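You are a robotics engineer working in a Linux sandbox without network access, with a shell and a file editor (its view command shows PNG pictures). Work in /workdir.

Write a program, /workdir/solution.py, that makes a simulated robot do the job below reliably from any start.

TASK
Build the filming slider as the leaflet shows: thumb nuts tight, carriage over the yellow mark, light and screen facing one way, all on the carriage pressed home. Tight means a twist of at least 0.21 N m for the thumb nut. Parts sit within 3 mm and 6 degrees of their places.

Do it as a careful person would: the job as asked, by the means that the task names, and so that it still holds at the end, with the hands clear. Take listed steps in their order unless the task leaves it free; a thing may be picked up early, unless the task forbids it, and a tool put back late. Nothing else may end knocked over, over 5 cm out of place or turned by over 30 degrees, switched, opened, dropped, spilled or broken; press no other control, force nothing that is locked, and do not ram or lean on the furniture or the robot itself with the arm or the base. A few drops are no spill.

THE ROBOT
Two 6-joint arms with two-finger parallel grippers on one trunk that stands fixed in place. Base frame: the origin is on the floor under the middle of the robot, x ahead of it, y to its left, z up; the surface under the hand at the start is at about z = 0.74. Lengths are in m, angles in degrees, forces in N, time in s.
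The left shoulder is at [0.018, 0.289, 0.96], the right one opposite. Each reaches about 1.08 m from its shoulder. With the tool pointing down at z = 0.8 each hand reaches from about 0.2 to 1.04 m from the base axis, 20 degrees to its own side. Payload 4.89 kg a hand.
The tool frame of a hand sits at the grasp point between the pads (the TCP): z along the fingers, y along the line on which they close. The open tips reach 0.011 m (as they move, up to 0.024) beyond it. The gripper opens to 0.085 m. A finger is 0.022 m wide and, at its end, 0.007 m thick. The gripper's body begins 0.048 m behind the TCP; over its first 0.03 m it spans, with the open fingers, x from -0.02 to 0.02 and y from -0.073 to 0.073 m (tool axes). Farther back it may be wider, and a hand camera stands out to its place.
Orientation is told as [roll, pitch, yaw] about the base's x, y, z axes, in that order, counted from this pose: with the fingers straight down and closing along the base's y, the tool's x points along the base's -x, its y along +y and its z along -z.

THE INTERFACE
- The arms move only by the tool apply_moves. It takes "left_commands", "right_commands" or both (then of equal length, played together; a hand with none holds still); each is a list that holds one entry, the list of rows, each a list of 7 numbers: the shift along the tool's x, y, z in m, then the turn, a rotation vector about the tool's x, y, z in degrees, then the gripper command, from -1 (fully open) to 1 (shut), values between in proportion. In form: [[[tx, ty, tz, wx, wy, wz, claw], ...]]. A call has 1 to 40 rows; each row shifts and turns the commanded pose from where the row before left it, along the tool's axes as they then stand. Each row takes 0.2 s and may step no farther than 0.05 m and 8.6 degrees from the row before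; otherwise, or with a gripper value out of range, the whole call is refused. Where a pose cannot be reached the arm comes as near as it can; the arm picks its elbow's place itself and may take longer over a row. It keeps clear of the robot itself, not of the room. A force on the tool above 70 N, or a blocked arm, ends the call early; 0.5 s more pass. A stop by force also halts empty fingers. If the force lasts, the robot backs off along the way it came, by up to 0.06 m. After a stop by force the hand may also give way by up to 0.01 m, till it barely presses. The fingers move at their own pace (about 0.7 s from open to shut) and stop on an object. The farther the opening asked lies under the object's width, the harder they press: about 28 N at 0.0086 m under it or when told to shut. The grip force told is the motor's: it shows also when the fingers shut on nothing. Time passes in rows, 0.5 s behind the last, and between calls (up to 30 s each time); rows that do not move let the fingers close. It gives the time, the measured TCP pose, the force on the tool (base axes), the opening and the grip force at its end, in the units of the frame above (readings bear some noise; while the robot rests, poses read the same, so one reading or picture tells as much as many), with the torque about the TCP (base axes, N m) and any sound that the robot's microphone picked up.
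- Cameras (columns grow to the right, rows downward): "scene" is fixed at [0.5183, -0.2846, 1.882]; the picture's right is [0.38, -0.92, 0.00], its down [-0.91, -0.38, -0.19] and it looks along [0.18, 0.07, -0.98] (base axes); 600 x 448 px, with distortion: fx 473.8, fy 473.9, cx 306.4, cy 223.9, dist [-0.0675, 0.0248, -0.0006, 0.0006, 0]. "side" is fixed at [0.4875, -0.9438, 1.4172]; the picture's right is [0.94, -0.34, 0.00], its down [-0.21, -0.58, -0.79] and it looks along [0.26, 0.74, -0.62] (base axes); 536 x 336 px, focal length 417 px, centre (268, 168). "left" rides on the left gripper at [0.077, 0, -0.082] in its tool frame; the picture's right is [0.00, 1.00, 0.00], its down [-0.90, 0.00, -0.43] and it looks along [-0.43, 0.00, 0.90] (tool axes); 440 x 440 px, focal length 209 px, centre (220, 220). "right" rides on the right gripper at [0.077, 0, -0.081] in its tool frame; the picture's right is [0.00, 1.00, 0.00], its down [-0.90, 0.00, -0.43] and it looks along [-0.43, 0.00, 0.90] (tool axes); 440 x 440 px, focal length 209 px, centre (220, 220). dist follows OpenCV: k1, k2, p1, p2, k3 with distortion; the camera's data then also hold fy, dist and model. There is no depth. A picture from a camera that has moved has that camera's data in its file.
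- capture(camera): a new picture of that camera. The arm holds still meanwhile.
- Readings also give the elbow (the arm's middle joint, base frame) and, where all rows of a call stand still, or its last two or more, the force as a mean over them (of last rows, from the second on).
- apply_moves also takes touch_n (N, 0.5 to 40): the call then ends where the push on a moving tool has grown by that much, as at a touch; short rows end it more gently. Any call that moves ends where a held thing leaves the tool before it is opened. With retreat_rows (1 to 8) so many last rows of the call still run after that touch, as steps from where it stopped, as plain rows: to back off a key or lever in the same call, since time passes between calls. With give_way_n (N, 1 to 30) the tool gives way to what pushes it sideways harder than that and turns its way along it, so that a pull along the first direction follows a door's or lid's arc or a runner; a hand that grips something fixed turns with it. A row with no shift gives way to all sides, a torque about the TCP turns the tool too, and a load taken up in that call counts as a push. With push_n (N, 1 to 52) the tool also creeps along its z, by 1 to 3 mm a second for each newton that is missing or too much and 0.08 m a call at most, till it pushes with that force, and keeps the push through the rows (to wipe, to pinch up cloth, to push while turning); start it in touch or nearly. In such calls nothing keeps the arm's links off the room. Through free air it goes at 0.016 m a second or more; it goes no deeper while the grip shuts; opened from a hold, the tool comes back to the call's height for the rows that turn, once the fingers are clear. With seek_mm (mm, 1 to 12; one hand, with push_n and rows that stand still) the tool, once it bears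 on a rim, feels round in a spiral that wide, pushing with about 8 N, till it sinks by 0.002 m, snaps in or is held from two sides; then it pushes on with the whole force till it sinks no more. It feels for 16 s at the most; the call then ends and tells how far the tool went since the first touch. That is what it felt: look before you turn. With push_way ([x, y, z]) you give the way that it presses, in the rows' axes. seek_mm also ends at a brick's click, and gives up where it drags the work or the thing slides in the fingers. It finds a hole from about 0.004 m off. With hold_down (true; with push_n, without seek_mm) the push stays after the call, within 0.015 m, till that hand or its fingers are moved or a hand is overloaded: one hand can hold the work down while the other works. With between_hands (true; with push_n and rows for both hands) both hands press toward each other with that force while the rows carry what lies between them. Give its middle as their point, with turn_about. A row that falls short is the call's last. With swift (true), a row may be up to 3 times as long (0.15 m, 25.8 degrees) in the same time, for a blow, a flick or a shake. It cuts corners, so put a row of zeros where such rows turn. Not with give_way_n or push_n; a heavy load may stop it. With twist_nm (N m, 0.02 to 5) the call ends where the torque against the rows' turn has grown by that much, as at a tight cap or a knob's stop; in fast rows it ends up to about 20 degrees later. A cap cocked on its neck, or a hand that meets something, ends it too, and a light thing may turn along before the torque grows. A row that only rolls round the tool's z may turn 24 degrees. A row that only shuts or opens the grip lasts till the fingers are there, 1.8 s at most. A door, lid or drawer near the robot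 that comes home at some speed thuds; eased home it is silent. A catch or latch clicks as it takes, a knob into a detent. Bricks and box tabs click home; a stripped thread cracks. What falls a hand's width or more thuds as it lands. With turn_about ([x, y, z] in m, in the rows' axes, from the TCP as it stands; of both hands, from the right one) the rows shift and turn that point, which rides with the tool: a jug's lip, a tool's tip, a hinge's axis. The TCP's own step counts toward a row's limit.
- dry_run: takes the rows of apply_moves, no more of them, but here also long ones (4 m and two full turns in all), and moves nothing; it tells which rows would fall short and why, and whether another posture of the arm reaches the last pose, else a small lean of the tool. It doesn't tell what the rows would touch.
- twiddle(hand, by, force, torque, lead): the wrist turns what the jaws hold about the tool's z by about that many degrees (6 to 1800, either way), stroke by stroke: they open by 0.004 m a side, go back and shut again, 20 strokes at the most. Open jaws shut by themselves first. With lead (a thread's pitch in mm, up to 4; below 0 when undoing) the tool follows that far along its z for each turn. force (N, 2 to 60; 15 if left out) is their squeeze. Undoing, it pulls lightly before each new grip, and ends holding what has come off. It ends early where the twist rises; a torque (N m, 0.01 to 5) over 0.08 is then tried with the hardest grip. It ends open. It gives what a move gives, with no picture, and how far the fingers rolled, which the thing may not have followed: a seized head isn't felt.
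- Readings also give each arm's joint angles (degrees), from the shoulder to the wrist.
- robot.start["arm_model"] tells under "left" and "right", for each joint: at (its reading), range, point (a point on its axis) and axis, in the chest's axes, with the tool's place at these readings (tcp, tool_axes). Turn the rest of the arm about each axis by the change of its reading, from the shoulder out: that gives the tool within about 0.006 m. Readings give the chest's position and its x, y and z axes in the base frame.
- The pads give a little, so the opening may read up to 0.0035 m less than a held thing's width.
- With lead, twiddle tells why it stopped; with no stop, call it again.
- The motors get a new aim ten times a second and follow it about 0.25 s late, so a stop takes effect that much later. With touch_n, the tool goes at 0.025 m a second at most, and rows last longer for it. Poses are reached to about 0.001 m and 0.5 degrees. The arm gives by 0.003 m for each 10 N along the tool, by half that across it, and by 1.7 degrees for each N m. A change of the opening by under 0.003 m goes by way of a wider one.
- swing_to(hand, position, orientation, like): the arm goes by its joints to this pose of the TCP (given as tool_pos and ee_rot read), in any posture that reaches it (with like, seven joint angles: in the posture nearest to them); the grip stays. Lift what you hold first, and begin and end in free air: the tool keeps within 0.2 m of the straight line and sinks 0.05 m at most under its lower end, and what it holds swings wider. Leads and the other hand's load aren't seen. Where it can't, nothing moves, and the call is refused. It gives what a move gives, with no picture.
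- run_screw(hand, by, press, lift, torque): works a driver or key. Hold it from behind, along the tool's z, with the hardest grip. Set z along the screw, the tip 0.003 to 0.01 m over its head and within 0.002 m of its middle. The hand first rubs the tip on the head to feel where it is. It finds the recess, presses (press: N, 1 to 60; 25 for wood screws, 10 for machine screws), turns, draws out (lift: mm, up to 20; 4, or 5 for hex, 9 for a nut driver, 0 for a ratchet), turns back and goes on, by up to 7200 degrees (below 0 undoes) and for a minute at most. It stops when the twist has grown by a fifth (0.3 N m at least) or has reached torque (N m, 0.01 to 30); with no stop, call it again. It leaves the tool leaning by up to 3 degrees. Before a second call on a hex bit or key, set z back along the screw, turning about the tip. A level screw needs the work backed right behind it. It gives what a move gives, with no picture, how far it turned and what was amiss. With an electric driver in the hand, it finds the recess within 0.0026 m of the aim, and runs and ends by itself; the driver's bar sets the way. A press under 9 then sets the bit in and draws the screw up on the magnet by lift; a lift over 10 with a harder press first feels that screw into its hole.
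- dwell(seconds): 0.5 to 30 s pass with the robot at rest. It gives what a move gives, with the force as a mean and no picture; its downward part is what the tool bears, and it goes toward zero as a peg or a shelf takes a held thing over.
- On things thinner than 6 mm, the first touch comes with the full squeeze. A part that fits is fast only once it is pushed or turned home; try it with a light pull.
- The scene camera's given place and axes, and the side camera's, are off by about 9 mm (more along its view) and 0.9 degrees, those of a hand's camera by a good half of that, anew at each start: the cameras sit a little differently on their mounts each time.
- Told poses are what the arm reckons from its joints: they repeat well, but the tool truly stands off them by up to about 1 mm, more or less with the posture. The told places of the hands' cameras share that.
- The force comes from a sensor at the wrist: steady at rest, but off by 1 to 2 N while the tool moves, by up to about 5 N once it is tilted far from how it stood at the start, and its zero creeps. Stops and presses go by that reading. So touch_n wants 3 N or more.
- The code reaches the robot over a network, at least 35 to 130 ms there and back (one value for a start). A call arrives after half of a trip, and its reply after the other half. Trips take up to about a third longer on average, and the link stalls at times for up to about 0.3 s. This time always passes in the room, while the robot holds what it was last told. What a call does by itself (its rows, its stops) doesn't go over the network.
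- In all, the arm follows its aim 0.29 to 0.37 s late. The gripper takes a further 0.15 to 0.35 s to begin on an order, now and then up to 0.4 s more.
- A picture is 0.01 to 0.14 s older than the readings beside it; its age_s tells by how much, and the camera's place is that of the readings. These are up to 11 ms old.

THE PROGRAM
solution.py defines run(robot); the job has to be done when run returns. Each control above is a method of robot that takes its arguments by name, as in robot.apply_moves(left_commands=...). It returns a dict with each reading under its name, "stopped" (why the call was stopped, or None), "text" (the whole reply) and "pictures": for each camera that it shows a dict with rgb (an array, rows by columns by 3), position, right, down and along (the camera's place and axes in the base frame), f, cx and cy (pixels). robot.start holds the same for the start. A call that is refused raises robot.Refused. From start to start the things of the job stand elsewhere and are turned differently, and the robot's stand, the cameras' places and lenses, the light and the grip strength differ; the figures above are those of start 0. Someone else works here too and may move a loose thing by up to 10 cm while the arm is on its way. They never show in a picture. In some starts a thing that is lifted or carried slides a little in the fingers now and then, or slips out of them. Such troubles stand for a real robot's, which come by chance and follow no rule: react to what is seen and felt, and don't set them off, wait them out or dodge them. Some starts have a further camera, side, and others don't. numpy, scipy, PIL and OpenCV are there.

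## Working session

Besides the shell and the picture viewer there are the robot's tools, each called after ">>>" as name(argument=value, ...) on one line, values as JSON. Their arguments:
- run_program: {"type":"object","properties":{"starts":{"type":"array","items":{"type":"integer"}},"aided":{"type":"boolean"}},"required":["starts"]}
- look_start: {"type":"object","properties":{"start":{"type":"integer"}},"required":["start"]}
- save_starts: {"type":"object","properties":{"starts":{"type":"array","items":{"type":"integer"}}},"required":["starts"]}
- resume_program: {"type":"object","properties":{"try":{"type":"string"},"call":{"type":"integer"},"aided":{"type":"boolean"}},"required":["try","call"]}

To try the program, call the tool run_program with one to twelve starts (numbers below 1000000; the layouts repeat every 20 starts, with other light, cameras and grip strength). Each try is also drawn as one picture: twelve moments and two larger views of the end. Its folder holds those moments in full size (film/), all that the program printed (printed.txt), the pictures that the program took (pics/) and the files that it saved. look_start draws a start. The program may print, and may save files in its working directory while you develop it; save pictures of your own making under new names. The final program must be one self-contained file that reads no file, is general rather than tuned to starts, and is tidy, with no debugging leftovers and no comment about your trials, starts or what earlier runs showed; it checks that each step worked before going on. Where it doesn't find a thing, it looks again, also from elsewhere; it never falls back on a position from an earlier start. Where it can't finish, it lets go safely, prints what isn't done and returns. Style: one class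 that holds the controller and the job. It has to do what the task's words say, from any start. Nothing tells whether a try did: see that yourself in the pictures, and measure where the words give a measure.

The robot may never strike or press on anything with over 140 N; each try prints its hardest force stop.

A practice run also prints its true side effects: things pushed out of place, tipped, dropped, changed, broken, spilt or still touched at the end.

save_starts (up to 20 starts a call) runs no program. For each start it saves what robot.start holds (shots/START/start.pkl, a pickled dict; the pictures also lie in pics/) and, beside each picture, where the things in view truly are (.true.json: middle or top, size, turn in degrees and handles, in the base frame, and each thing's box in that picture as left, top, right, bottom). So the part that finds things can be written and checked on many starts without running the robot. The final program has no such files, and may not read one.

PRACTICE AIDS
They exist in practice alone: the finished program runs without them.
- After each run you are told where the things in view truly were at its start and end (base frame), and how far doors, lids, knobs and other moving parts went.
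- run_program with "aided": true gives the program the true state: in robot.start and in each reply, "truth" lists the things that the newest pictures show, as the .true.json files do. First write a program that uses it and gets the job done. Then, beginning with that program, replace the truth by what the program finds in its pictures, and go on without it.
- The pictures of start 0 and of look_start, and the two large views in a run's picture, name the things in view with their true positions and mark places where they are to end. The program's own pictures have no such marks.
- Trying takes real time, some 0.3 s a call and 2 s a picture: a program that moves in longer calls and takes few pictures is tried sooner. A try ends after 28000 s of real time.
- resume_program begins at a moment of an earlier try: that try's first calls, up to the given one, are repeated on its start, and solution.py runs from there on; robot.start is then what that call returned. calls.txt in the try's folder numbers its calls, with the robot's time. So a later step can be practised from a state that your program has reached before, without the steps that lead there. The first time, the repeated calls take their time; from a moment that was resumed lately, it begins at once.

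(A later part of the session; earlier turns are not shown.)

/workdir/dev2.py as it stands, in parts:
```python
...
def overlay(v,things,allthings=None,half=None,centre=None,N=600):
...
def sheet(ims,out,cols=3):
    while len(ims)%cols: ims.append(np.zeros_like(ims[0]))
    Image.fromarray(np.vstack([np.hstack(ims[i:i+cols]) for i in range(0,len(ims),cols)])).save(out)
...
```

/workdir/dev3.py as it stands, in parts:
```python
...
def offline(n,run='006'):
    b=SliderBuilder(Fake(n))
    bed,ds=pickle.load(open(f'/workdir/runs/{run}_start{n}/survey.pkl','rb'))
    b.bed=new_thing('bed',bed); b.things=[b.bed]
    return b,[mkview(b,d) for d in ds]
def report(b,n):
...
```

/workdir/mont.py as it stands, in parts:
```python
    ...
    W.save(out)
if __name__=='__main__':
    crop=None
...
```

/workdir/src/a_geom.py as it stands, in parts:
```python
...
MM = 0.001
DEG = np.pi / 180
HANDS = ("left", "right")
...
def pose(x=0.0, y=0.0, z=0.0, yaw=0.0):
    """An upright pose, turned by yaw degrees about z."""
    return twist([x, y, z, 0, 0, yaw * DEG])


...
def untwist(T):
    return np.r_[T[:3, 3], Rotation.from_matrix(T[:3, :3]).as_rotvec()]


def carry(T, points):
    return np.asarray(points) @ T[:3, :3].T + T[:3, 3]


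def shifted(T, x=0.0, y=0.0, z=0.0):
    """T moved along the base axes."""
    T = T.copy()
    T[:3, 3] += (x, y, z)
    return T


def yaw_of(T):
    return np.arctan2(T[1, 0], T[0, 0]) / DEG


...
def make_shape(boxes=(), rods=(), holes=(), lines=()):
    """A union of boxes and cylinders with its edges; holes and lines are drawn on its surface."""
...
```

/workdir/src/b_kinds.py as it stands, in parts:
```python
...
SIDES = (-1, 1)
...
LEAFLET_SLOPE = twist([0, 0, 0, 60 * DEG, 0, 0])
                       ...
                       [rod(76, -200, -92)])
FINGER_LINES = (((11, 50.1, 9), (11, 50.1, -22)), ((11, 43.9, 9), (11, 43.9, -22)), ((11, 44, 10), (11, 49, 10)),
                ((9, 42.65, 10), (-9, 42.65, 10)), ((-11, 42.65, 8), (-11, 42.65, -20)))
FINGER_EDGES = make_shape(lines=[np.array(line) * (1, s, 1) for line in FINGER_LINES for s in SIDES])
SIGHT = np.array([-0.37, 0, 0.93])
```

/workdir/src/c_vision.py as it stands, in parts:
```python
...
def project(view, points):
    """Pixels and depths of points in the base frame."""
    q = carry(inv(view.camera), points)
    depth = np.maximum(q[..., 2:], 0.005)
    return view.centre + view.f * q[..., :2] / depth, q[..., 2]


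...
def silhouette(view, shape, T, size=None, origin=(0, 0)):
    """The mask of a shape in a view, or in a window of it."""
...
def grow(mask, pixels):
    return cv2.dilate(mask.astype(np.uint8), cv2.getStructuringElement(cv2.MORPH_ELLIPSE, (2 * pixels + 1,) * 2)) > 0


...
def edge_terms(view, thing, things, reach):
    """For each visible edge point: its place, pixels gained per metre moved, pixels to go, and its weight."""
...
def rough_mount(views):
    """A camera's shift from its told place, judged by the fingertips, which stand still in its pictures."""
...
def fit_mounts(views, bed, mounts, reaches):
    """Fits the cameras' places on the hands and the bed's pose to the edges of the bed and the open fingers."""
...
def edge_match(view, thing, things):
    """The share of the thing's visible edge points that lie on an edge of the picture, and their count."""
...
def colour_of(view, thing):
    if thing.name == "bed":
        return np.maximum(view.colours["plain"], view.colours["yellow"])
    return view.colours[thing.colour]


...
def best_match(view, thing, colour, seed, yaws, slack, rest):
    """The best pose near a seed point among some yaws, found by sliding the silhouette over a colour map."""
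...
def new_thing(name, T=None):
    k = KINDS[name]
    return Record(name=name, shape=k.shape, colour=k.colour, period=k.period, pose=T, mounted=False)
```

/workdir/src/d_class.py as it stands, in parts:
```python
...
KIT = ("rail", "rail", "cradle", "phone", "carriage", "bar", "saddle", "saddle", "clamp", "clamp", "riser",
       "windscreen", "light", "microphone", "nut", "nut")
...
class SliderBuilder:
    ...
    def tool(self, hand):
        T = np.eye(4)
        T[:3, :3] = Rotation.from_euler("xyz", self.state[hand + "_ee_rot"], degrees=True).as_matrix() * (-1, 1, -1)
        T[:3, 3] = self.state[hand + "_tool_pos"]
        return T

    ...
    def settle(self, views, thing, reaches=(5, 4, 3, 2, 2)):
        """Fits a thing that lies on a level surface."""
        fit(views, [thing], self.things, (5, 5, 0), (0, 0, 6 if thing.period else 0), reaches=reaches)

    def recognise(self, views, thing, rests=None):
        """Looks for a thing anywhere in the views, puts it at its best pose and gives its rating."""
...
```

View /workdir/v/f.png

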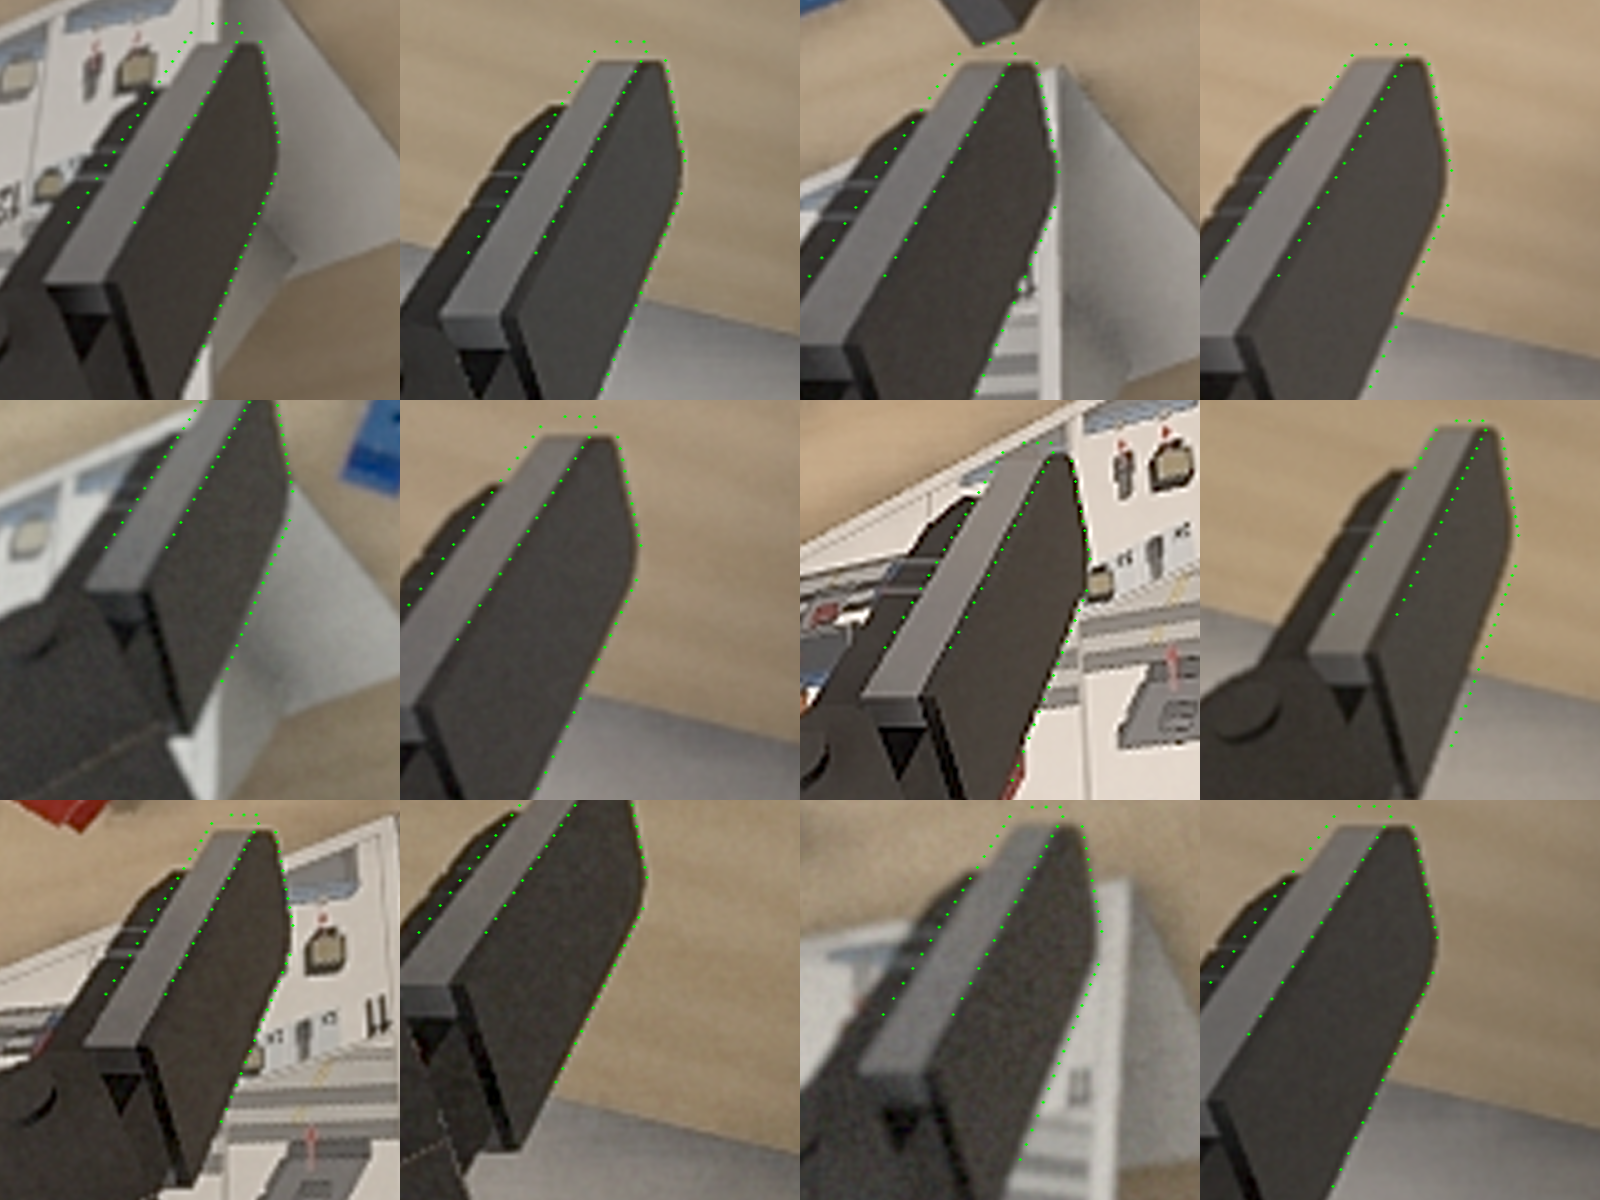

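```bash
cd /workdir && cat > t5.py <<'EOF'
exec(open('dev3.py').read())
np.set_printoptions(suppress=True,precision=2,linewidth=150)
L=np.array([((11, 49.3, 7), (11, 49.3, -22)), ((11, 44, 7), (11, 44, -22)), ((11, 44, 7.5), (11, 48.5, 7.5)),
                ((7, 42.65, 10), (-7, 42.65, 10)), ((-11, 42.65, 6), (-11, 42.65, -20)),((11,44.6,-25),(11,48.8,-25))],float)
AX=[1,1,2,1,1,2]
def mk(L): return make_shape(lines=[np.array(line) * (1, s, 1) for line in L for s in SIDES])
S=[]
for n in (0,2,3,11,16,18):
    b,views=offline(n)
    for h in HANDS: b.mounts[h]=rough_mount([v for v in views if v.hand==h])
    for v in views:
        v.camera=v.told@b.mounts[v.hand]; v.open=~grow(silhouette(v,v.gripper,v.tool),4)
    b.recognise(views[:2],b.bed)
    far=[v for k,v in enumerate(views) if k<2 or (k-2)%6<3]
    fit_mounts(far,b.bed,b.mounts,(6,5,4,3,3))
    fit_mounts(views,b.bed,b.mounts,(5,4,3,3,2,2,2))
    S.append((n,b,views))
def resid(L,reach):
    global FINGER_EDGES
    res=[]
    for n,b,views in S:
      for h in HANDS:
        r=[]
        for line,ax in zip(L,AX):
            o=[]
            for s in SIDES:
                FINGER_EDGES=make_shape(lines=[np.array(line)*(1,s,1)])
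                oo=[]
                for v in views:
                    if v.hand==h:
                        p,pull,off,w=edge_terms(v,Record(shape=FINGER_EDGES,pose=v.tool),[],reach)
                        oo+=list(off/(pull@v.tool[:3,ax])*1000*(s if ax==1 else 1))
                o.append(np.median(oo))
            r.append(np.mean(o))
            if line is L[0] or (line==L[4]).all(): d=(o[0]-o[1])/2
        res.append(r+[d])
    return np.array(res)
FINGER_EDGES=make_shape(lines=[((0,0,-300),(1,0,-300))])
for n,b,views in S:
    fit_mounts(views,b.bed,b.mounts,(3,3,2,2,2,2)*4)
    print(n,*[np.r_[untwist(b.mounts[h])[:3]*1000,untwist(b.mounts[h])[3:]/DEG] for h in HANDS],b.bed.pose[:3,3]*1000)
r=resid(L,4); print(r, r.mean(0), r.std(0))
for k,ax in enumerate(AX): L[k,:,ax]+=np.median(r[:,k])
for it in range(3):
    FINGER_EDGES=mk(L)
    for n,b,views in S:
        fit_mounts(views,b.bed,b.mounts,(4,3,3,2,2,2))
        if it==2: print(n,*[np.r_[untwist(b.mounts[h])[:3]*1000,untwist(b.mounts[h])[3:]/DEG] for h in HANDS],b.bed.pose[:3,3]*1000,np.mean([edge_match(v,b.bed,b.things)[0] for v in views]))
    r=resid(L,3); print(r.mean(0), r.std(0))
    for k,ax in enumerate(AX): L[k,:,ax]+=np.median(r[:,k])
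print(L.reshape(-1,6))
FINGER_EDGES=mk(L)
sheet([overlay(v,[Record(shape=FINGER_EDGES,pose=v.tool)],half=45,centre=np.array([130,300]),N=400) for n,b,views in S[:4] for v in (views[3],views[9])],'v/f.png',4)
EOF
python3 t5.py
```

```text
0 [-0.97 -1.52 -4.88  0.29  0.29 -0.23] [-1.21 -4.84 -1.59  0.1  -0.13 -0.03] [ 796.11 -122.69  741.23]
2 [-1.91 -1.    5.96  0.66  0.3   0.17] [-0.77 -3.53  6.12  0.03  0.58  0.23] [ 586.43 -146.91  739.39]
3 [ -0.17   1.91 -12.75  -0.04   0.45   0.04] [ 0.81 -1.56  6.89 -0.16  0.11 -0.17] [594.5  -16.77 739.14]
11 [-1.5  -4.19 -4.94 -0.01  0.06 -0.04] [-5.27 -3.37 -6.87 -0.36  0.57 -0.14] [812.65 -39.53 739.89]
16 [  0.94  -1.96 -15.32  -0.02   0.07   0.03] [ 2.06  7.89 -2.68  0.2   0.37 -0.04] [584.64 -48.77 741.88]
18 [-4.33  2.36 -0.18  0.22 -0.31  0.15] [ 0.48  1.26  7.96 -0.19  0.13 -0.24] [ 709.   -168.05  740.76]
[[-0.3  -0.13 -0.75 -0.04 -0.19  0.14  0.1 ]
 [-0.31 -0.16 -0.54 -0.23 -0.27 -0.24  0.04]
 [-0.12  0.08  0.15 -0.44 -0.07 -1.38  0.02]
 [ 0.23  0.31  1.11 -0.75  0.09 -0.69  0.76]
 [ 0.31  0.35  0.89 -0.38  0.29 -0.79 -0.03]
 [ 0.57  0.67  1.64 -0.7   0.37 -0.31  0.77]
 [ 0.09  0.3   0.48 -0.5   0.04 -1.21 -0.27]
 [ 0.26  0.28  1.19 -0.44  0.26 -0.56  1.23]
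 [-0.32 -0.06 -1.39  0.27 -0.14  0.05  0.13]
 [-0.28 -0.62 -2.01 -0.2  -0.55 -0.01  0.69]
 [-0.35 -0.4  -2.12  0.35 -0.16 -0.04  0.72]
 [-0.73 -0.57 -1.43 -0.19 -0.56  0.23  0.48]] [-0.08  0.   -0.23 -0.27 -0.07 -0.4   0.39] [0.35 0.38 1.26 0.33 0.29 0.51 0.43]
[ 0.11  0.08  0.24 -0.08  0.09 -0.59  0.14] [0.26 0.25 0.58 0.13 0.19 0.4  0.21]
[ 0.11  0.1   0.25 -0.04  0.1  -0.56  0.08] [0.24 0.21 0.39 0.09 0.15 0.34 0.18]
0 [-0.81 -2.09 -4.47  0.25  0.27 -0.22] [-1.05 -5.64 -1.19  0.04 -0.16 -0.01] [ 796.04 -122.81  740.66] 0.8390690840534966
2 [-1.8  -1.01  5.85  0.65  0.28  0.17] [ 0.3  -2.9   5.66  0.11  0.42  0.18] [ 586.39 -146.92  739.6 ] 0.8657835951944838
3 [ -0.24   2.76 -12.84   0.09   0.47   0.02] [ 1.25 -1.11  6.11 -0.14  0.04 -0.18] [594.48 -16.69 739.66] 0.8390599523619754
11 [-1.78 -3.71 -5.17  0.04  0.1  -0.01] [-4.27 -3.4  -7.41 -0.41  0.44 -0.19] [812.63 -39.48 740.2 ] 0.873668826370329
16 [  1.11  -2.83 -13.99  -0.06   0.03  -0.  ] [ 3.13  6.41 -2.36  0.02  0.2  -0.03] [584.77 -48.78 740.77] 0.8771774852791671
18 [-3.33  1.09  1.08  0.08 -0.46  0.12] [ 0.97  0.04  8.36 -0.33  0.08 -0.21] [ 709.  -167.9  740.1] 0.8130900756713685
[ 0.1   0.08  0.12 -0.01  0.1  -0.03  0.08] [0.22 0.19 0.3  0.1  0.15 0.24 0.18]
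[[ 11.    49.2    7.    11.    49.2  -22.  ]
 [ 11.    44.08   7.    11.    44.08 -22.  ]
 [ 11.    44.     7.63  11.    48.5    7.63]
 [  7.    42.29  10.    -7.    42.29  10.  ]
 [-11.    42.6    6.   -11.    42.6  -20.  ]
 [ 11.    44.6  -26.52  11.    48.8  -26.52]]
```

View /workdir/v/f.png

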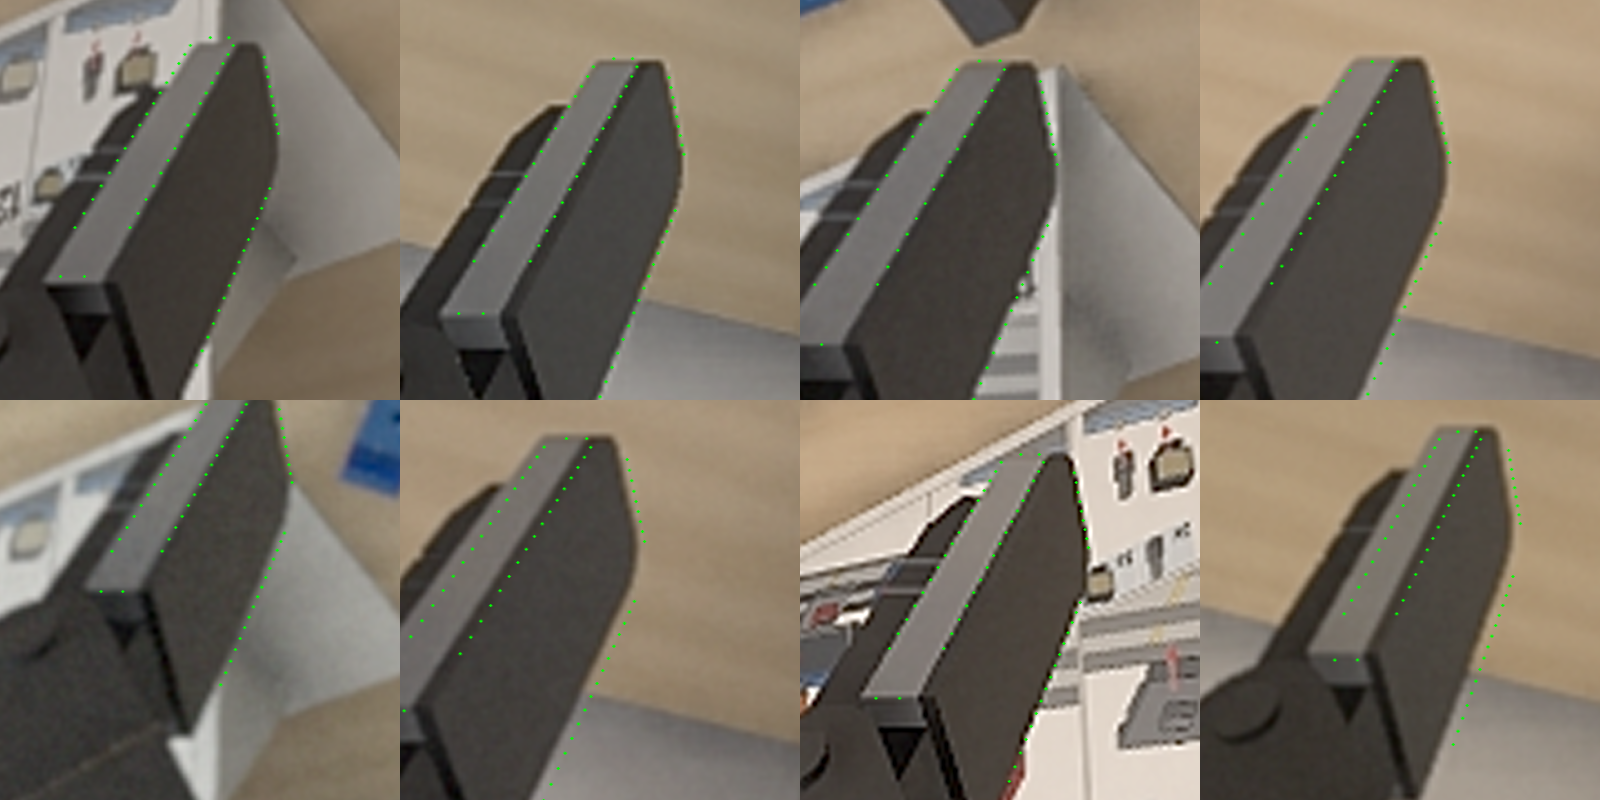

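```bash
cd /workdir && python3 - <<'EOF'
s=open('src/b_kinds.py').read()
a=s.index('FINGER_LINES ='); b=s.index('FINGER_EDGES =')
s=s[:a]+'''FINGER_LINES = (((11, 49.2, 7), (11, 49.2, -22)), ((11, 44.1, 7), (11, 44.1, -22)), ((11, 44, 7.6), (11, 48.5, 7.6)),
                ((7, 42.3, 10), (-7, 42.3, 10)), ((-11, 42.6, 6), (-11, 42.6, -20)),
                ((11, 44.6, -26.5), (11, 48.8, -26.5)))
'''+s[b:]
open('src/b_kinds.py','w').write(s)
EOF
cat > t6.py <<'EOF'
exec(open('dev3.py').read())
np.set_printoptions(suppress=True,precision=2,linewidth=150)
def calibrate(b,views):
    for h in HANDS: b.mounts[h]=rough_mount([v for v in views if v.hand==h])
    for v in views:
        v.camera=v.told@b.mounts[v.hand]; v.open=~grow(silhouette(v,v.gripper,v.tool),4)
    b.recognise(views[:2],b.bed)
    if yaw_of(b.bed.pose)>0: b.bed.pose=b.bed.pose@pose(yaw=180)
    far=[v for k,v in enumerate(views) if k<2 or (k-2)%6<3]
    fit_mounts(far,b.bed,b.mounts,(6,5,4,3,3))
    fit_mounts(views,b.bed,b.mounts,(5,4,3,3,2,2,2)*2)
    b.table=b.bed.pose[2,3]
    return far
if __name__=='__main__':
  for n in map(int,sys.argv[1:]):
    b,views=offline(n)
    far=calibrate(b,views)
    t0=time.time()
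    leaf=new_thing('leaflet')
    leaf.score=b.recognise(far,leaf,[pose(z=b.table)@LEAFLET_SLOPE]); print(time.time()-t0)
    if leaf.pose is not None: b.things.append(leaf); print('leaf in bed',untwist(inv(b.bed.pose)@leaf.pose))
    for name in KIT:
        t=new_thing(name); t.score=b.recognise(far,t)
        if t.pose is not None: b.things.append(t)
    print(n,time.time()-t0)
    report(b,n)
    sheet([overlay(v,b.things,half=220,centre=np.array([220,220]),N=440) for v in far],'v/sv%d.png'%n,4)
EOF
python3 t6.py 0 2
```

```text
3.8848676681518555
0 28.40830159187317
bed [0.1 0.3 2.6] y-0.2 r0.00
rail [0.7 0.2 1.2] y0.3 r0.69
rail [-0.1 -0.4  1.2] y0.3 r0.59
cradle [0.5 0.1 0.4] y-0.5 r0.56
phone [-0.1 -0.3  0.9] y0.2 r0.48
carriage [ 0.4 -0.3 -0.1] y0.4 r0.77
bar [ 0.7 -0.2  1.2] y0.2 r0.55
saddle [0.3 0.4 0.6] y-0.1 r0.59
saddle [ 0.4 -0.   0.6] y0.4 r0.55
clamp [0.1 0.3 0.8] y0.2 r0.79
clamp [0.5 0.3 0.8] y0.5 r0.76
riser [0.2 0.2 0.2] y0.1 r0.63
windscreen [0.99 0.12 0.76] -0
light [0.4 0.4 0.7] y-0.6 r0.64
microphone [0.4 0.2 0.2] y0.0 r0.55
nut [ 0.1 -0.3  1. ] y0.0 r0.61
nut [ 0.6 -0.4  1. ] y0.0 r0.60
4.464503765106201
2 26.41471815109253
bed [ 0.4 -0.9  1.5] y-0.4 r0.00
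rail [-0.2 -0.7  0.1] y0.0 r0.61
rail [ 2.6 -1.3  0.1] y0.9 r0.29
cradle [ 0.2 -1.3 -0.6] y-0.3 r0.51
phone [ 0.2 -1.2 -0.2] y-179.8 r0.51
carriage [-0.2 -0.4 -1.1] y0.4 r0.71
bar [-0.1 -1.4  0.1] y-0.2 r0.51
saddle [-0.3  0.  -0.5] y0.5 r0.66
saddle [-0.3 -0.4 -0.5] y-0.5 r0.65
clamp [-0.5 -0.9 -0.3] y-0.2 r0.78
clamp [-0.3 -1.5 -0.3] y0.2 r0.75
riser [ 0.3 -0.9 -0.9] y-0.4 r0.72
windscreen [0.42 0.28 0.76] -0
light [ 0.1 -0.5 -0.4] y-0.3 r0.53
microphone [ 0.2 -0.1 -0.9] y0.0 r0.60
nut [-0.  -1.1 -0.1] y0.0 r0.61
nut [ 0.2 -0.  -0.1] y0.0 r0.54
```

View /workdir/v/sv2.png

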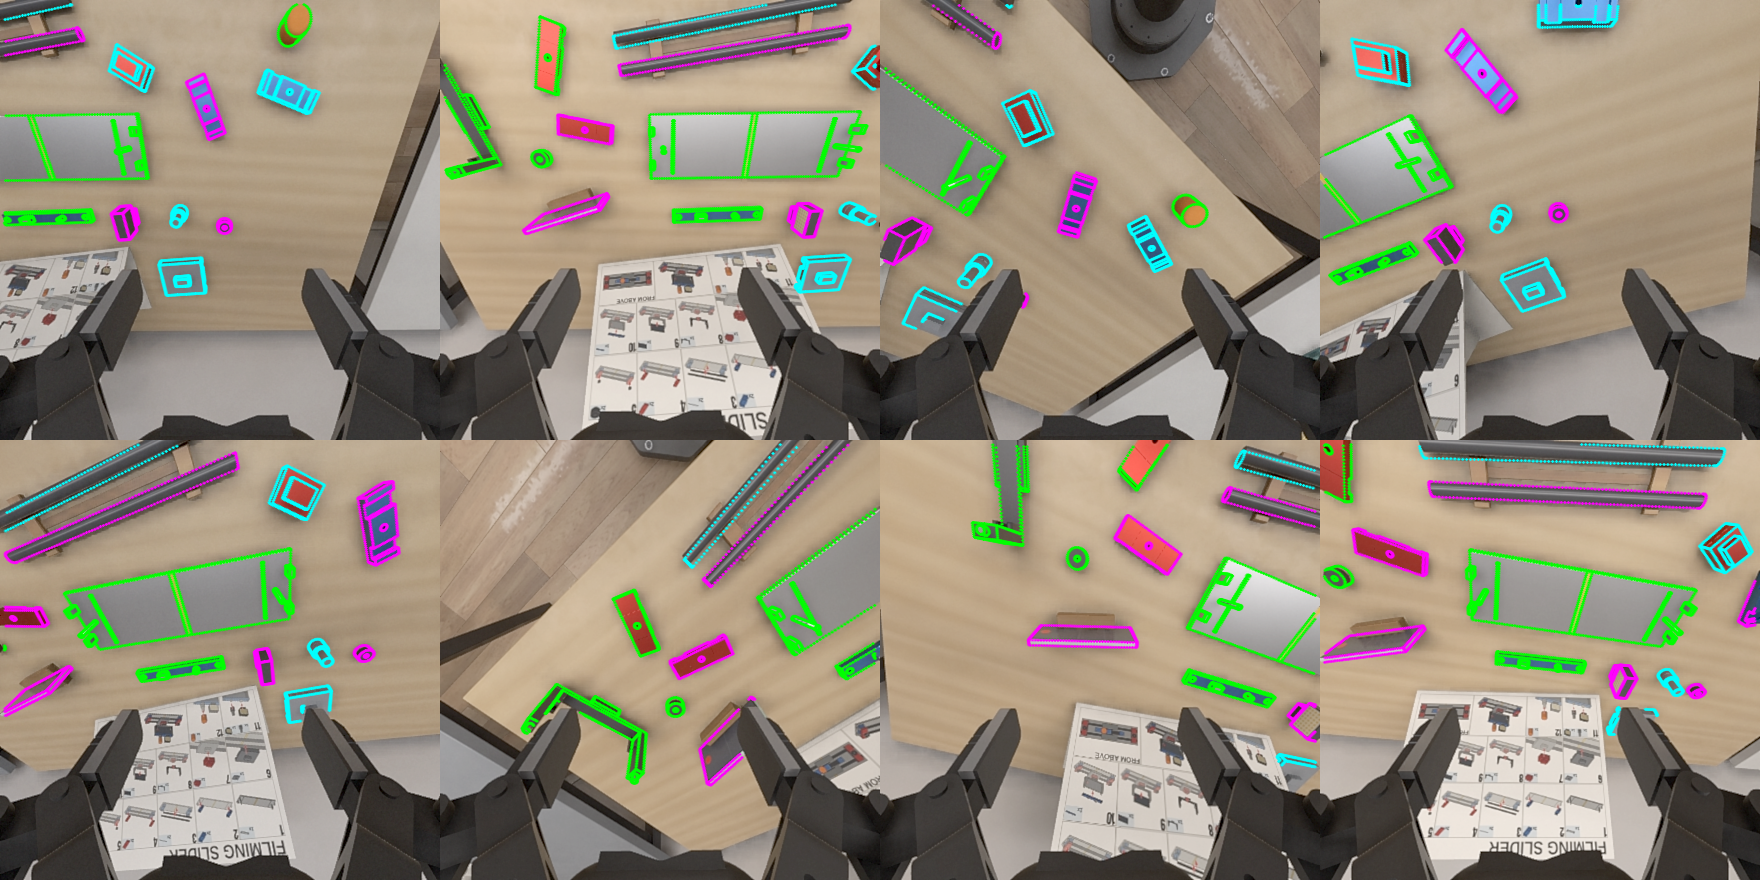

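```bash
cd /workdir && cat > t7.py <<'EOF'
__name__='x'
exec(open('t6.py').read())
ims=[]
for n in map(int,sys.argv[1:]):
    b,views=offline(n)
    far=calibrate(b,views)
    t0=time.time()
    leaf=new_thing('leaflet'); rest=pose(z=b.table)@LEAFLET_SLOPE
    res=[]
    for v in (far[4],far[7]):
        signed=((colour_of(v,leaf)-0.5)*v.open).astype(np.float32)
        T=b.bed.pose@pose(y=0.2)@LEAFLET_SLOPE
        for slack,step in ((60,6),(25,3),(10,1.5)):
            sc,T=best_match(v,leaf,signed,carry(T,leaf.shape.middle),yaw_of(T)+step*np.arange(-2,3),slack,rest)
        leaf.pose=T
        print(np.round(sc,2),(inv(b.bed.pose)@leaf.pose)[:3,3]*1000,yaw_of(inv(b.bed.pose)@leaf.pose))
        b.settle(far,leaf,(10,8,6,5,4,3,2))
        res.append((np.mean([edge_match(v,leaf,[])[0] for v in far]),leaf.pose))
        print('   ',res[-1][0],(inv(b.bed.pose)@leaf.pose)[:3,3]*1000,yaw_of(inv(b.bed.pose)@leaf.pose),time.time()-t0)
    leaf.pose=max(res,key=lambda r:r[0])[1]
    prop=new_thing('prop',pose(*leaf.pose[:3,3],yaw_of(leaf.pose)))
    ims+=[overlay(v,[leaf,prop],[leaf],half=220,centre=np.array([220,220]),N=440) for v in (far[3],far[7])]
sheet(ims,'v/leaf.png',4)
EOF
python3 t7.py 0 2 3 11 16 18
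```

```text
0.36 [ 52.86 160.21  -0.  ] 8.999999999999998
    0.3872631736182591 [ 51.45 168.28  -0.  ] 7.816293507815019 0.15160870552062988
0.31 [-46.36 161.64  -0.  ] 10.499999999999995
    0.4333243254649721 [-47.32 159.26  -0.  ] 11.115099108221022 0.30144596099853516
0.36 [101.58 198.88  -0.  ] 6.00000000000001
    0.19513663389048386 [102.99 207.85  -0.  ] 7.356008159911722 0.14672541618347168
0.38 [106.53 244.54  -0.  ] 7.500000000000007
    0.6045607109966706 [104.9 239.2  -0. ] 6.934437559550785 0.2885901927947998
0.29 [ 85.21 187.28  -0.  ] 12.000000000000004
    0.3778510380453234 [ 82.78 200.34  -0.  ] 10.798887641004441 0.15311908721923828
0.34 [ 82.13 190.11  -0.  ] 10.500000000000007
    0.6075438183087268 [ 81.86 207.46  -0.  ] 10.198657674681648 0.31795239448547363
0.29 [-44.34 197.67   0.  ] 7.500000000000009
    0.49926686008325105 [-42.73 206.25   0.  ] 10.926154189180734 0.15313458442687988
0.27 [ 53.82 226.09  -0.  ] 13.50000000000002
    0.5995743947225354 [ 52.74 226.95  -0.  ] 11.625779734458119 0.29764437675476074
0.24 [ 28.26 199.86  -0.  ] -1.4999999999999911
    0.3645112611163949 [ 28.82 202.33   0.  ] -1.1751016655552122 0.1401233673095703
0.22 [ 93.99 231.01  -0.  ] 4.500000000000007
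    0.5742989376312733 [ 94.59 234.36   0.  ] 6.637472877382104 0.2737159729003906
0.36 [ 76.07 182.04  -0.  ] -7.500000000000007
    0.3629992723621174 [ 75.86 186.69  -0.  ] -8.605388280317653 0.1428678035736084
0.38 [ 86.41 214.03  -0.  ] -7.500000000000007
    0.7240042040666218 [ 85.35 206.58  -0.  ] -8.05593467773296 0.30025362968444824
```

View /workdir/v/leaf.png

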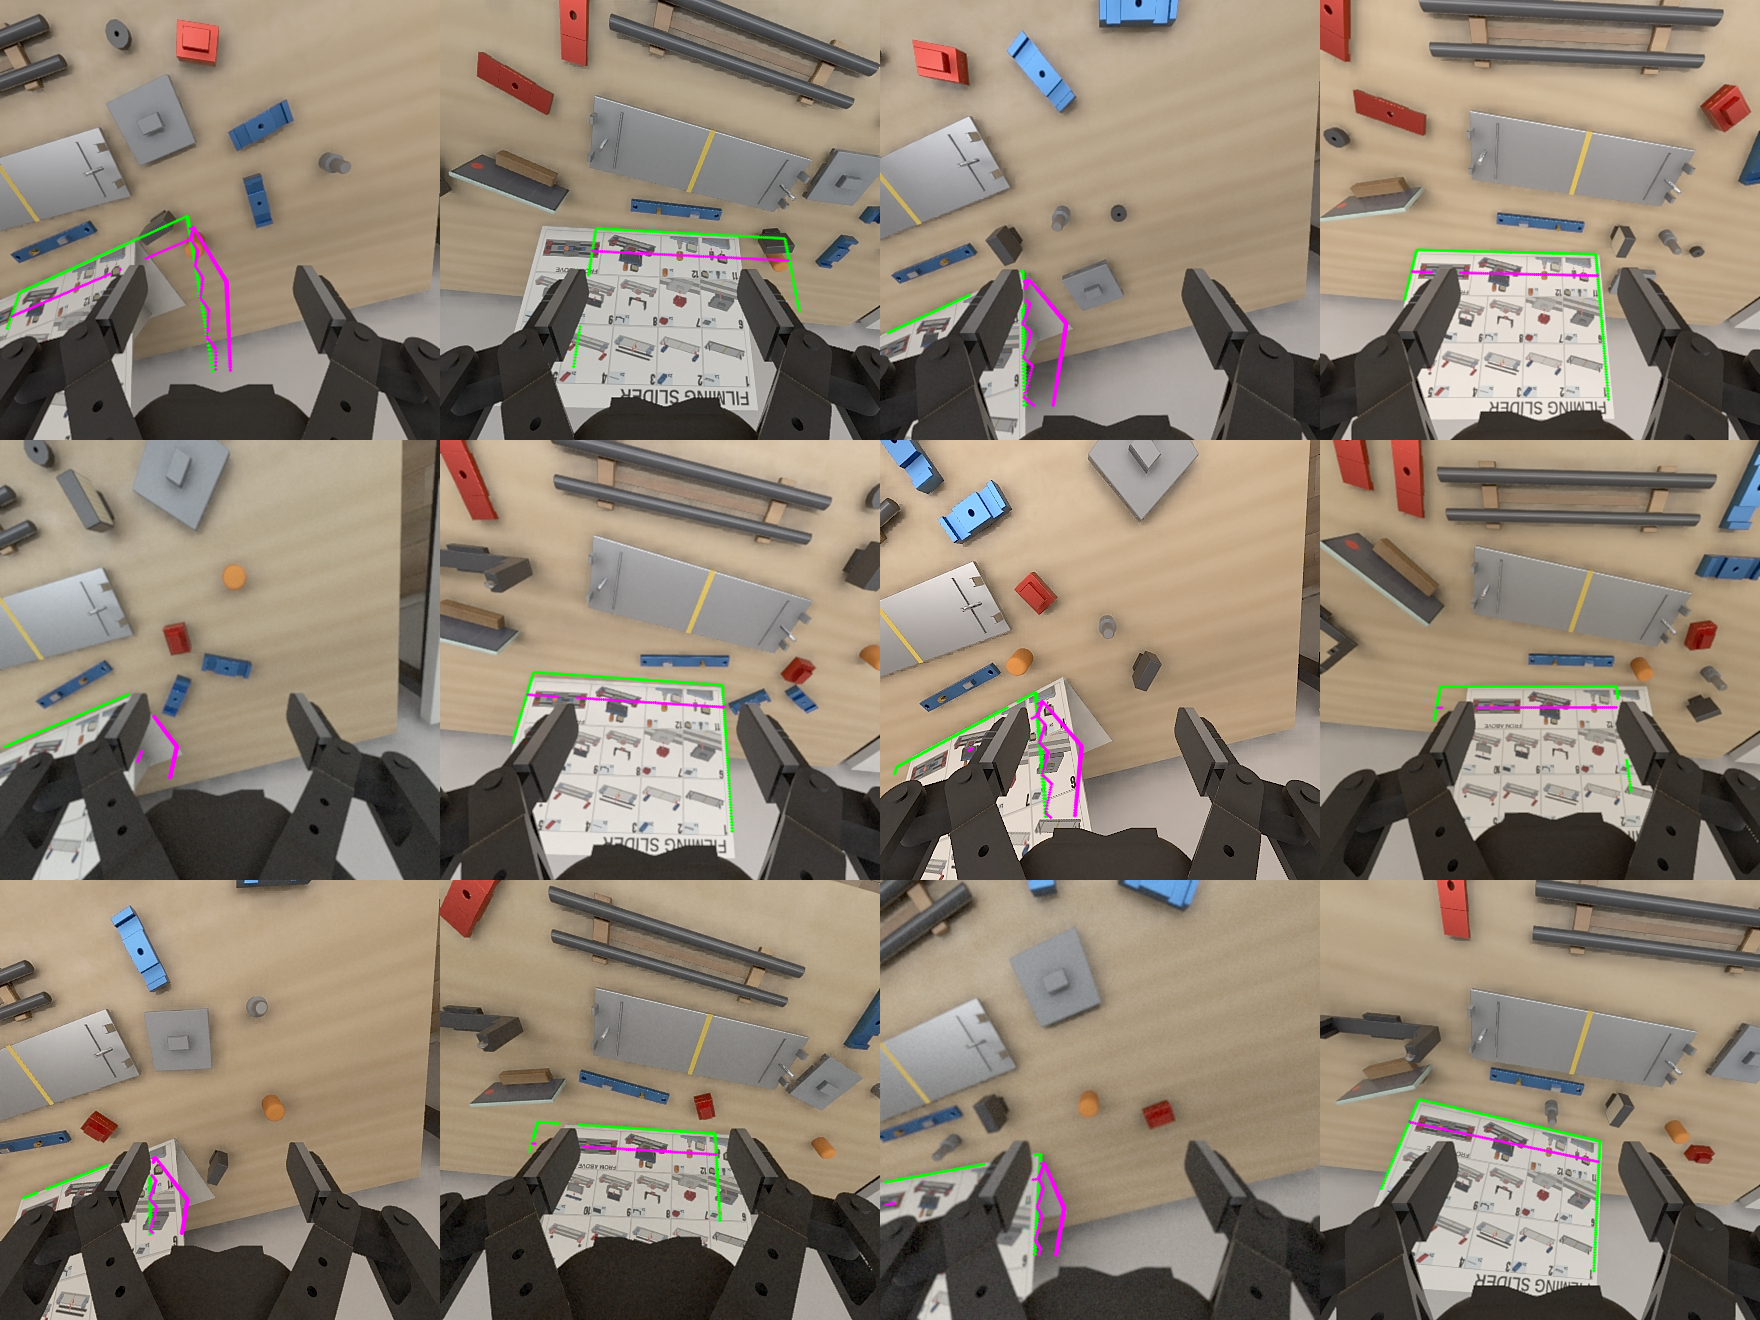

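```bash
cd /workdir && cat >> src/c_vision.py <<'EOF'


def leaflet_pose(views, bed):
    """Where the leaflet leans behind the bed: its border is paper, and what lies round it is not."""
    border = np.vstack([np.linspace((-200, 0), (200, 0), 15)] + [np.linspace((210 * s, 10), (210 * s, 130), 7)
                                                                  for s in SIDES])
    inward = np.array([(0, 7)] * 15 + [(-7 * s, 0) for s in SIDES for _ in range(7)])
    points = carry(LEAFLET_SLOPE, MM * np.c_[np.vstack([border + inward, border - inward]), np.zeros(2 * len(border))])
    shifts = MM * np.mgrid[-240:241:8, 100:361:7, 0:1].reshape(3, -1).T
    best = (-np.inf, None)
    for yaw in range(-20, 21, 2):
        score = 0
        for view in views:
            paper = np.where(view.open, view.colours["paper"], np.nan).astype(np.float32)
            pixels = project(view, carry(bed.pose, carry(pose(yaw=yaw), points) + shifts[:, None]))[0]
            seen = cv2.remap(paper, pixels.astype(np.float32), None, cv2.INTER_NEAREST, borderValue=np.nan)
            score = score + np.nansum(seen[:, :len(border)] - seen[:, len(border):], 1)
        best = max(best, (score.max(), bed.pose @ pose(*shifts[score.argmax()], yaw)), key=lambda pair: pair[0])
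    return best
EOF
cat > t7.py <<'EOF'
__name__='x'
exec(open('t6.py').read())
ims=[]
for n in map(int,sys.argv[1:]):
    b,views=offline(n)
    far=calibrate(b,views)
    t0=time.time()
    sc,T=leaflet_pose(far,b.bed)
    leaf=new_thing('leaflet',T@LEAFLET_SLOPE)
    print(np.round(sc,2),(inv(b.bed.pose)@leaf.pose)[:3,3]*1000,yaw_of(inv(b.bed.pose)@leaf.pose))
    b.settle(far,leaf,(6,5,4,3,2))
    print('   ',np.mean([edge_match(v,leaf,[])[0] for v in far]),(inv(b.bed.pose)@leaf.pose)[:3,3]*1000,yaw_of(inv(b.bed.pose)@leaf.pose),time.time()-t0)
    prop=new_thing('prop',pose(*leaf.pose[:3,3],yaw_of(leaf.pose)))
    ims+=[overlay(v,[leaf,prop],[leaf],half=220,centre=np.array([220,220]),N=400) for v in (far[3],far[7])]
sheet(ims,'v/leaf.png',4)
EOF
python3 t7.py 0 2 3 11 16 18
```

```text
129.03 [ 64. 177.  -0.] 12.0
    0.7323106183328691 [ 60.6  179.58   0.  ] 11.492369774811275 1.018495798110962
107.48 [ 96. 233.   0.] 5.999999999999999
    0.6171655515943191 [ 99.06 237.98   0.  ] 6.881271932231597 1.0362293720245361
108.62 [ 80. 212.   0.] 12.0
    0.75742946314514 [ 81.57 217.08   0.  ] 11.341846807883272 1.0386219024658203
107.71 [-16. 212.   0.] 12.0
    0.8589556328497725 [-15.08 212.53   0.  ] 11.700329615592466 1.1796491146087646
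87.26 [ 32. 226.   0.] 8.000000000000002
    0.7965937515076225 [ 31.35 226.72   0.  ] 6.803438079263289 0.8928816318511963
107.64 [ 88. 205.  -0.] -6.0
    0.6935514090717017 [ 85.09 206.12   0.  ] -7.229907874428337 0.8677842617034912
```

View /workdir/v/leaf.png

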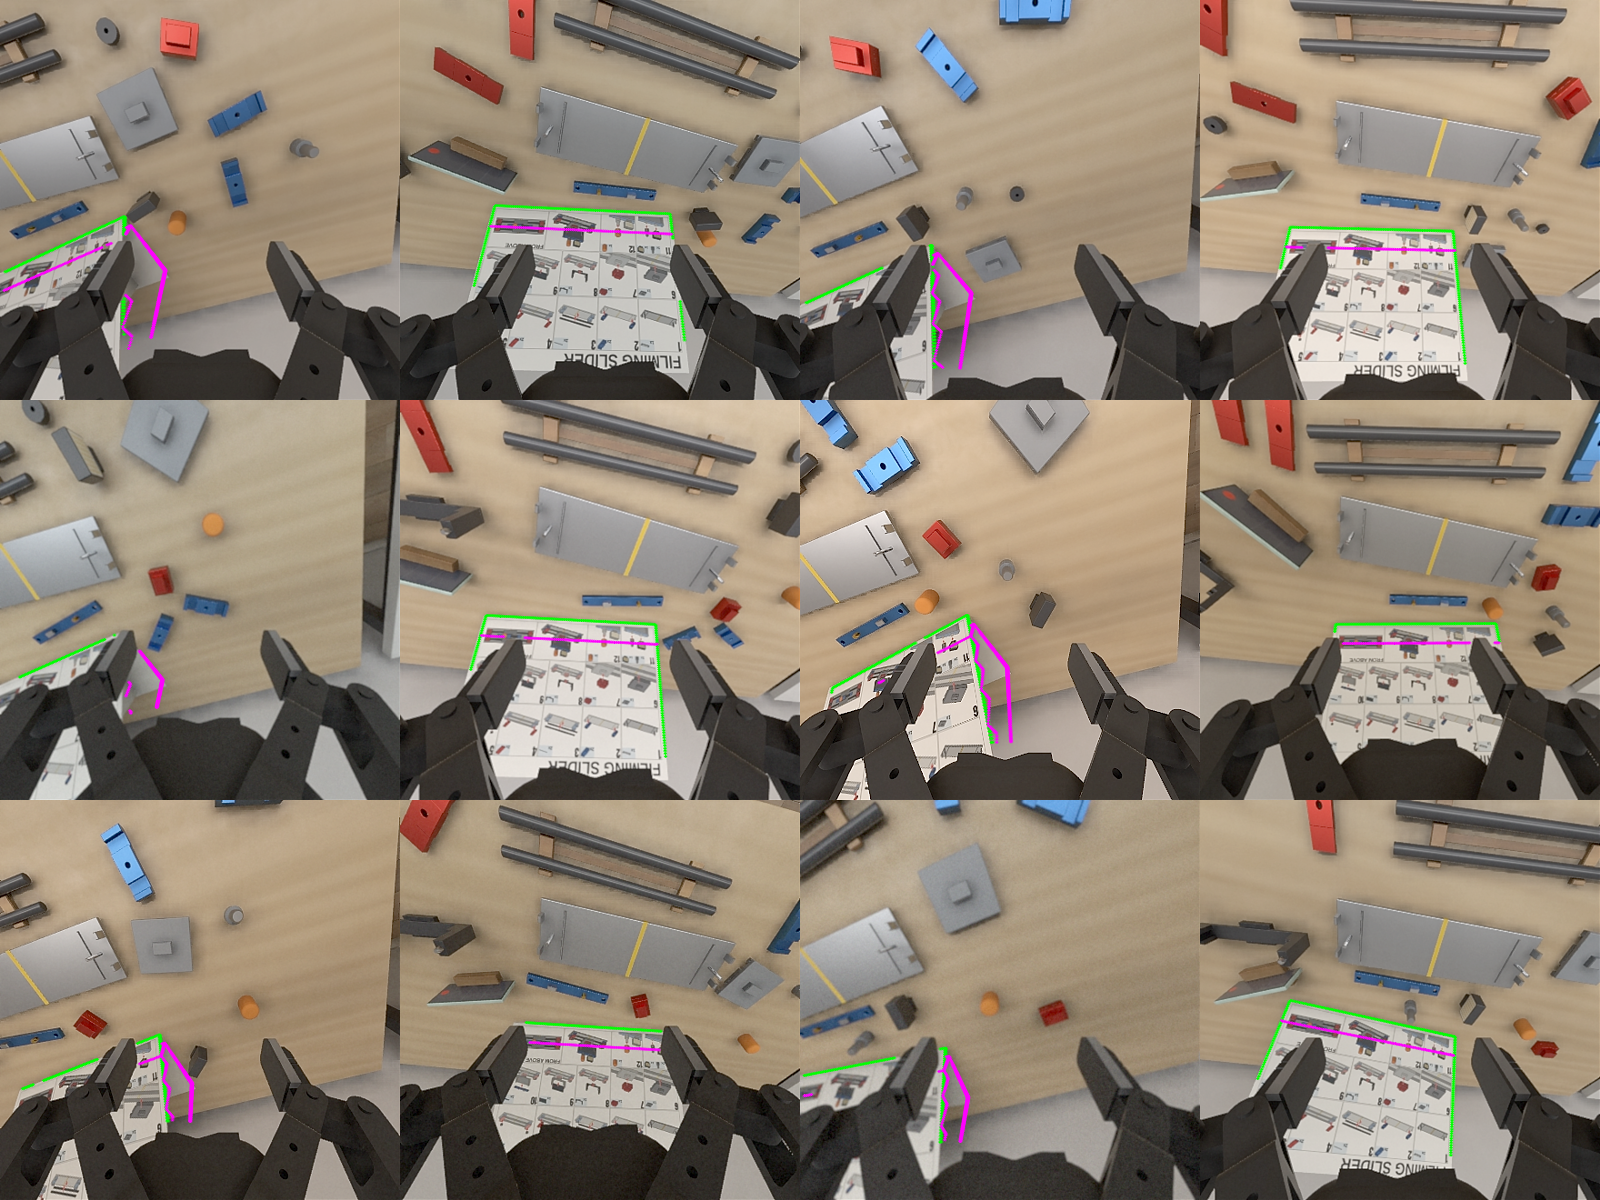

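```bash
cd /workdir && cat > t8.py <<'EOF'
__name__='x'
exec(open('t6.py').read())
ims=[]
def ortho(v,T,xr,yr,s=2):
    xs=np.arange(*xr,1/s);ys=np.arange(*yr,1/s)[::-1]
    P=np.dstack([*np.meshgrid(xs,ys),np.zeros((len(ys),len(xs)))])*MM
    px=project(v,carry(T,P))[0].astype(np.float32)
    return cv2.remap(v.rgb,px,None,cv2.INTER_CUBIC)
for n in (0,3,18):
    b,views=offline(n)
    far=calibrate(b,views)
    sc,T=leaflet_pose(far,b.bed)
    leaf=new_thing('leaflet',T@LEAFLET_SLOPE)
    b.settle(far,leaf,(6,5,4,3,2))
    im=ortho(far[7],leaf.pose,(-240,240),(-20,400),1.2)
    for y in range(0,400,50): cv2.line(im,(0,int((400-y)*1.2)),(20,int((400-y)*1.2)),(255,0,0),1)
    ims.append(im)
    for name in ('rail','rail','phone'):
        t=new_thing(name); b.recognise(far,t); b.things.append(t)
    r=b.things[1].pose.copy(); r[:3,3]=(r[:3,3]+b.things[2].pose[:3,3])/2
    a=ortho(views[1],shifted(r,z=0.004),(-180,180),(-60,60),1.6); c=ortho(views[10],shifted(r,z=0.004),(-180,180),(-60,60),1.6)
    z=np.zeros_like(im); z[:192]=a; z[200:392]=c; ims.append(z)
sheet(ims[0::2]+ims[1::2],'v/leaf.png',3)
EOF
python3 t8.py
```

```text
(no output)
```

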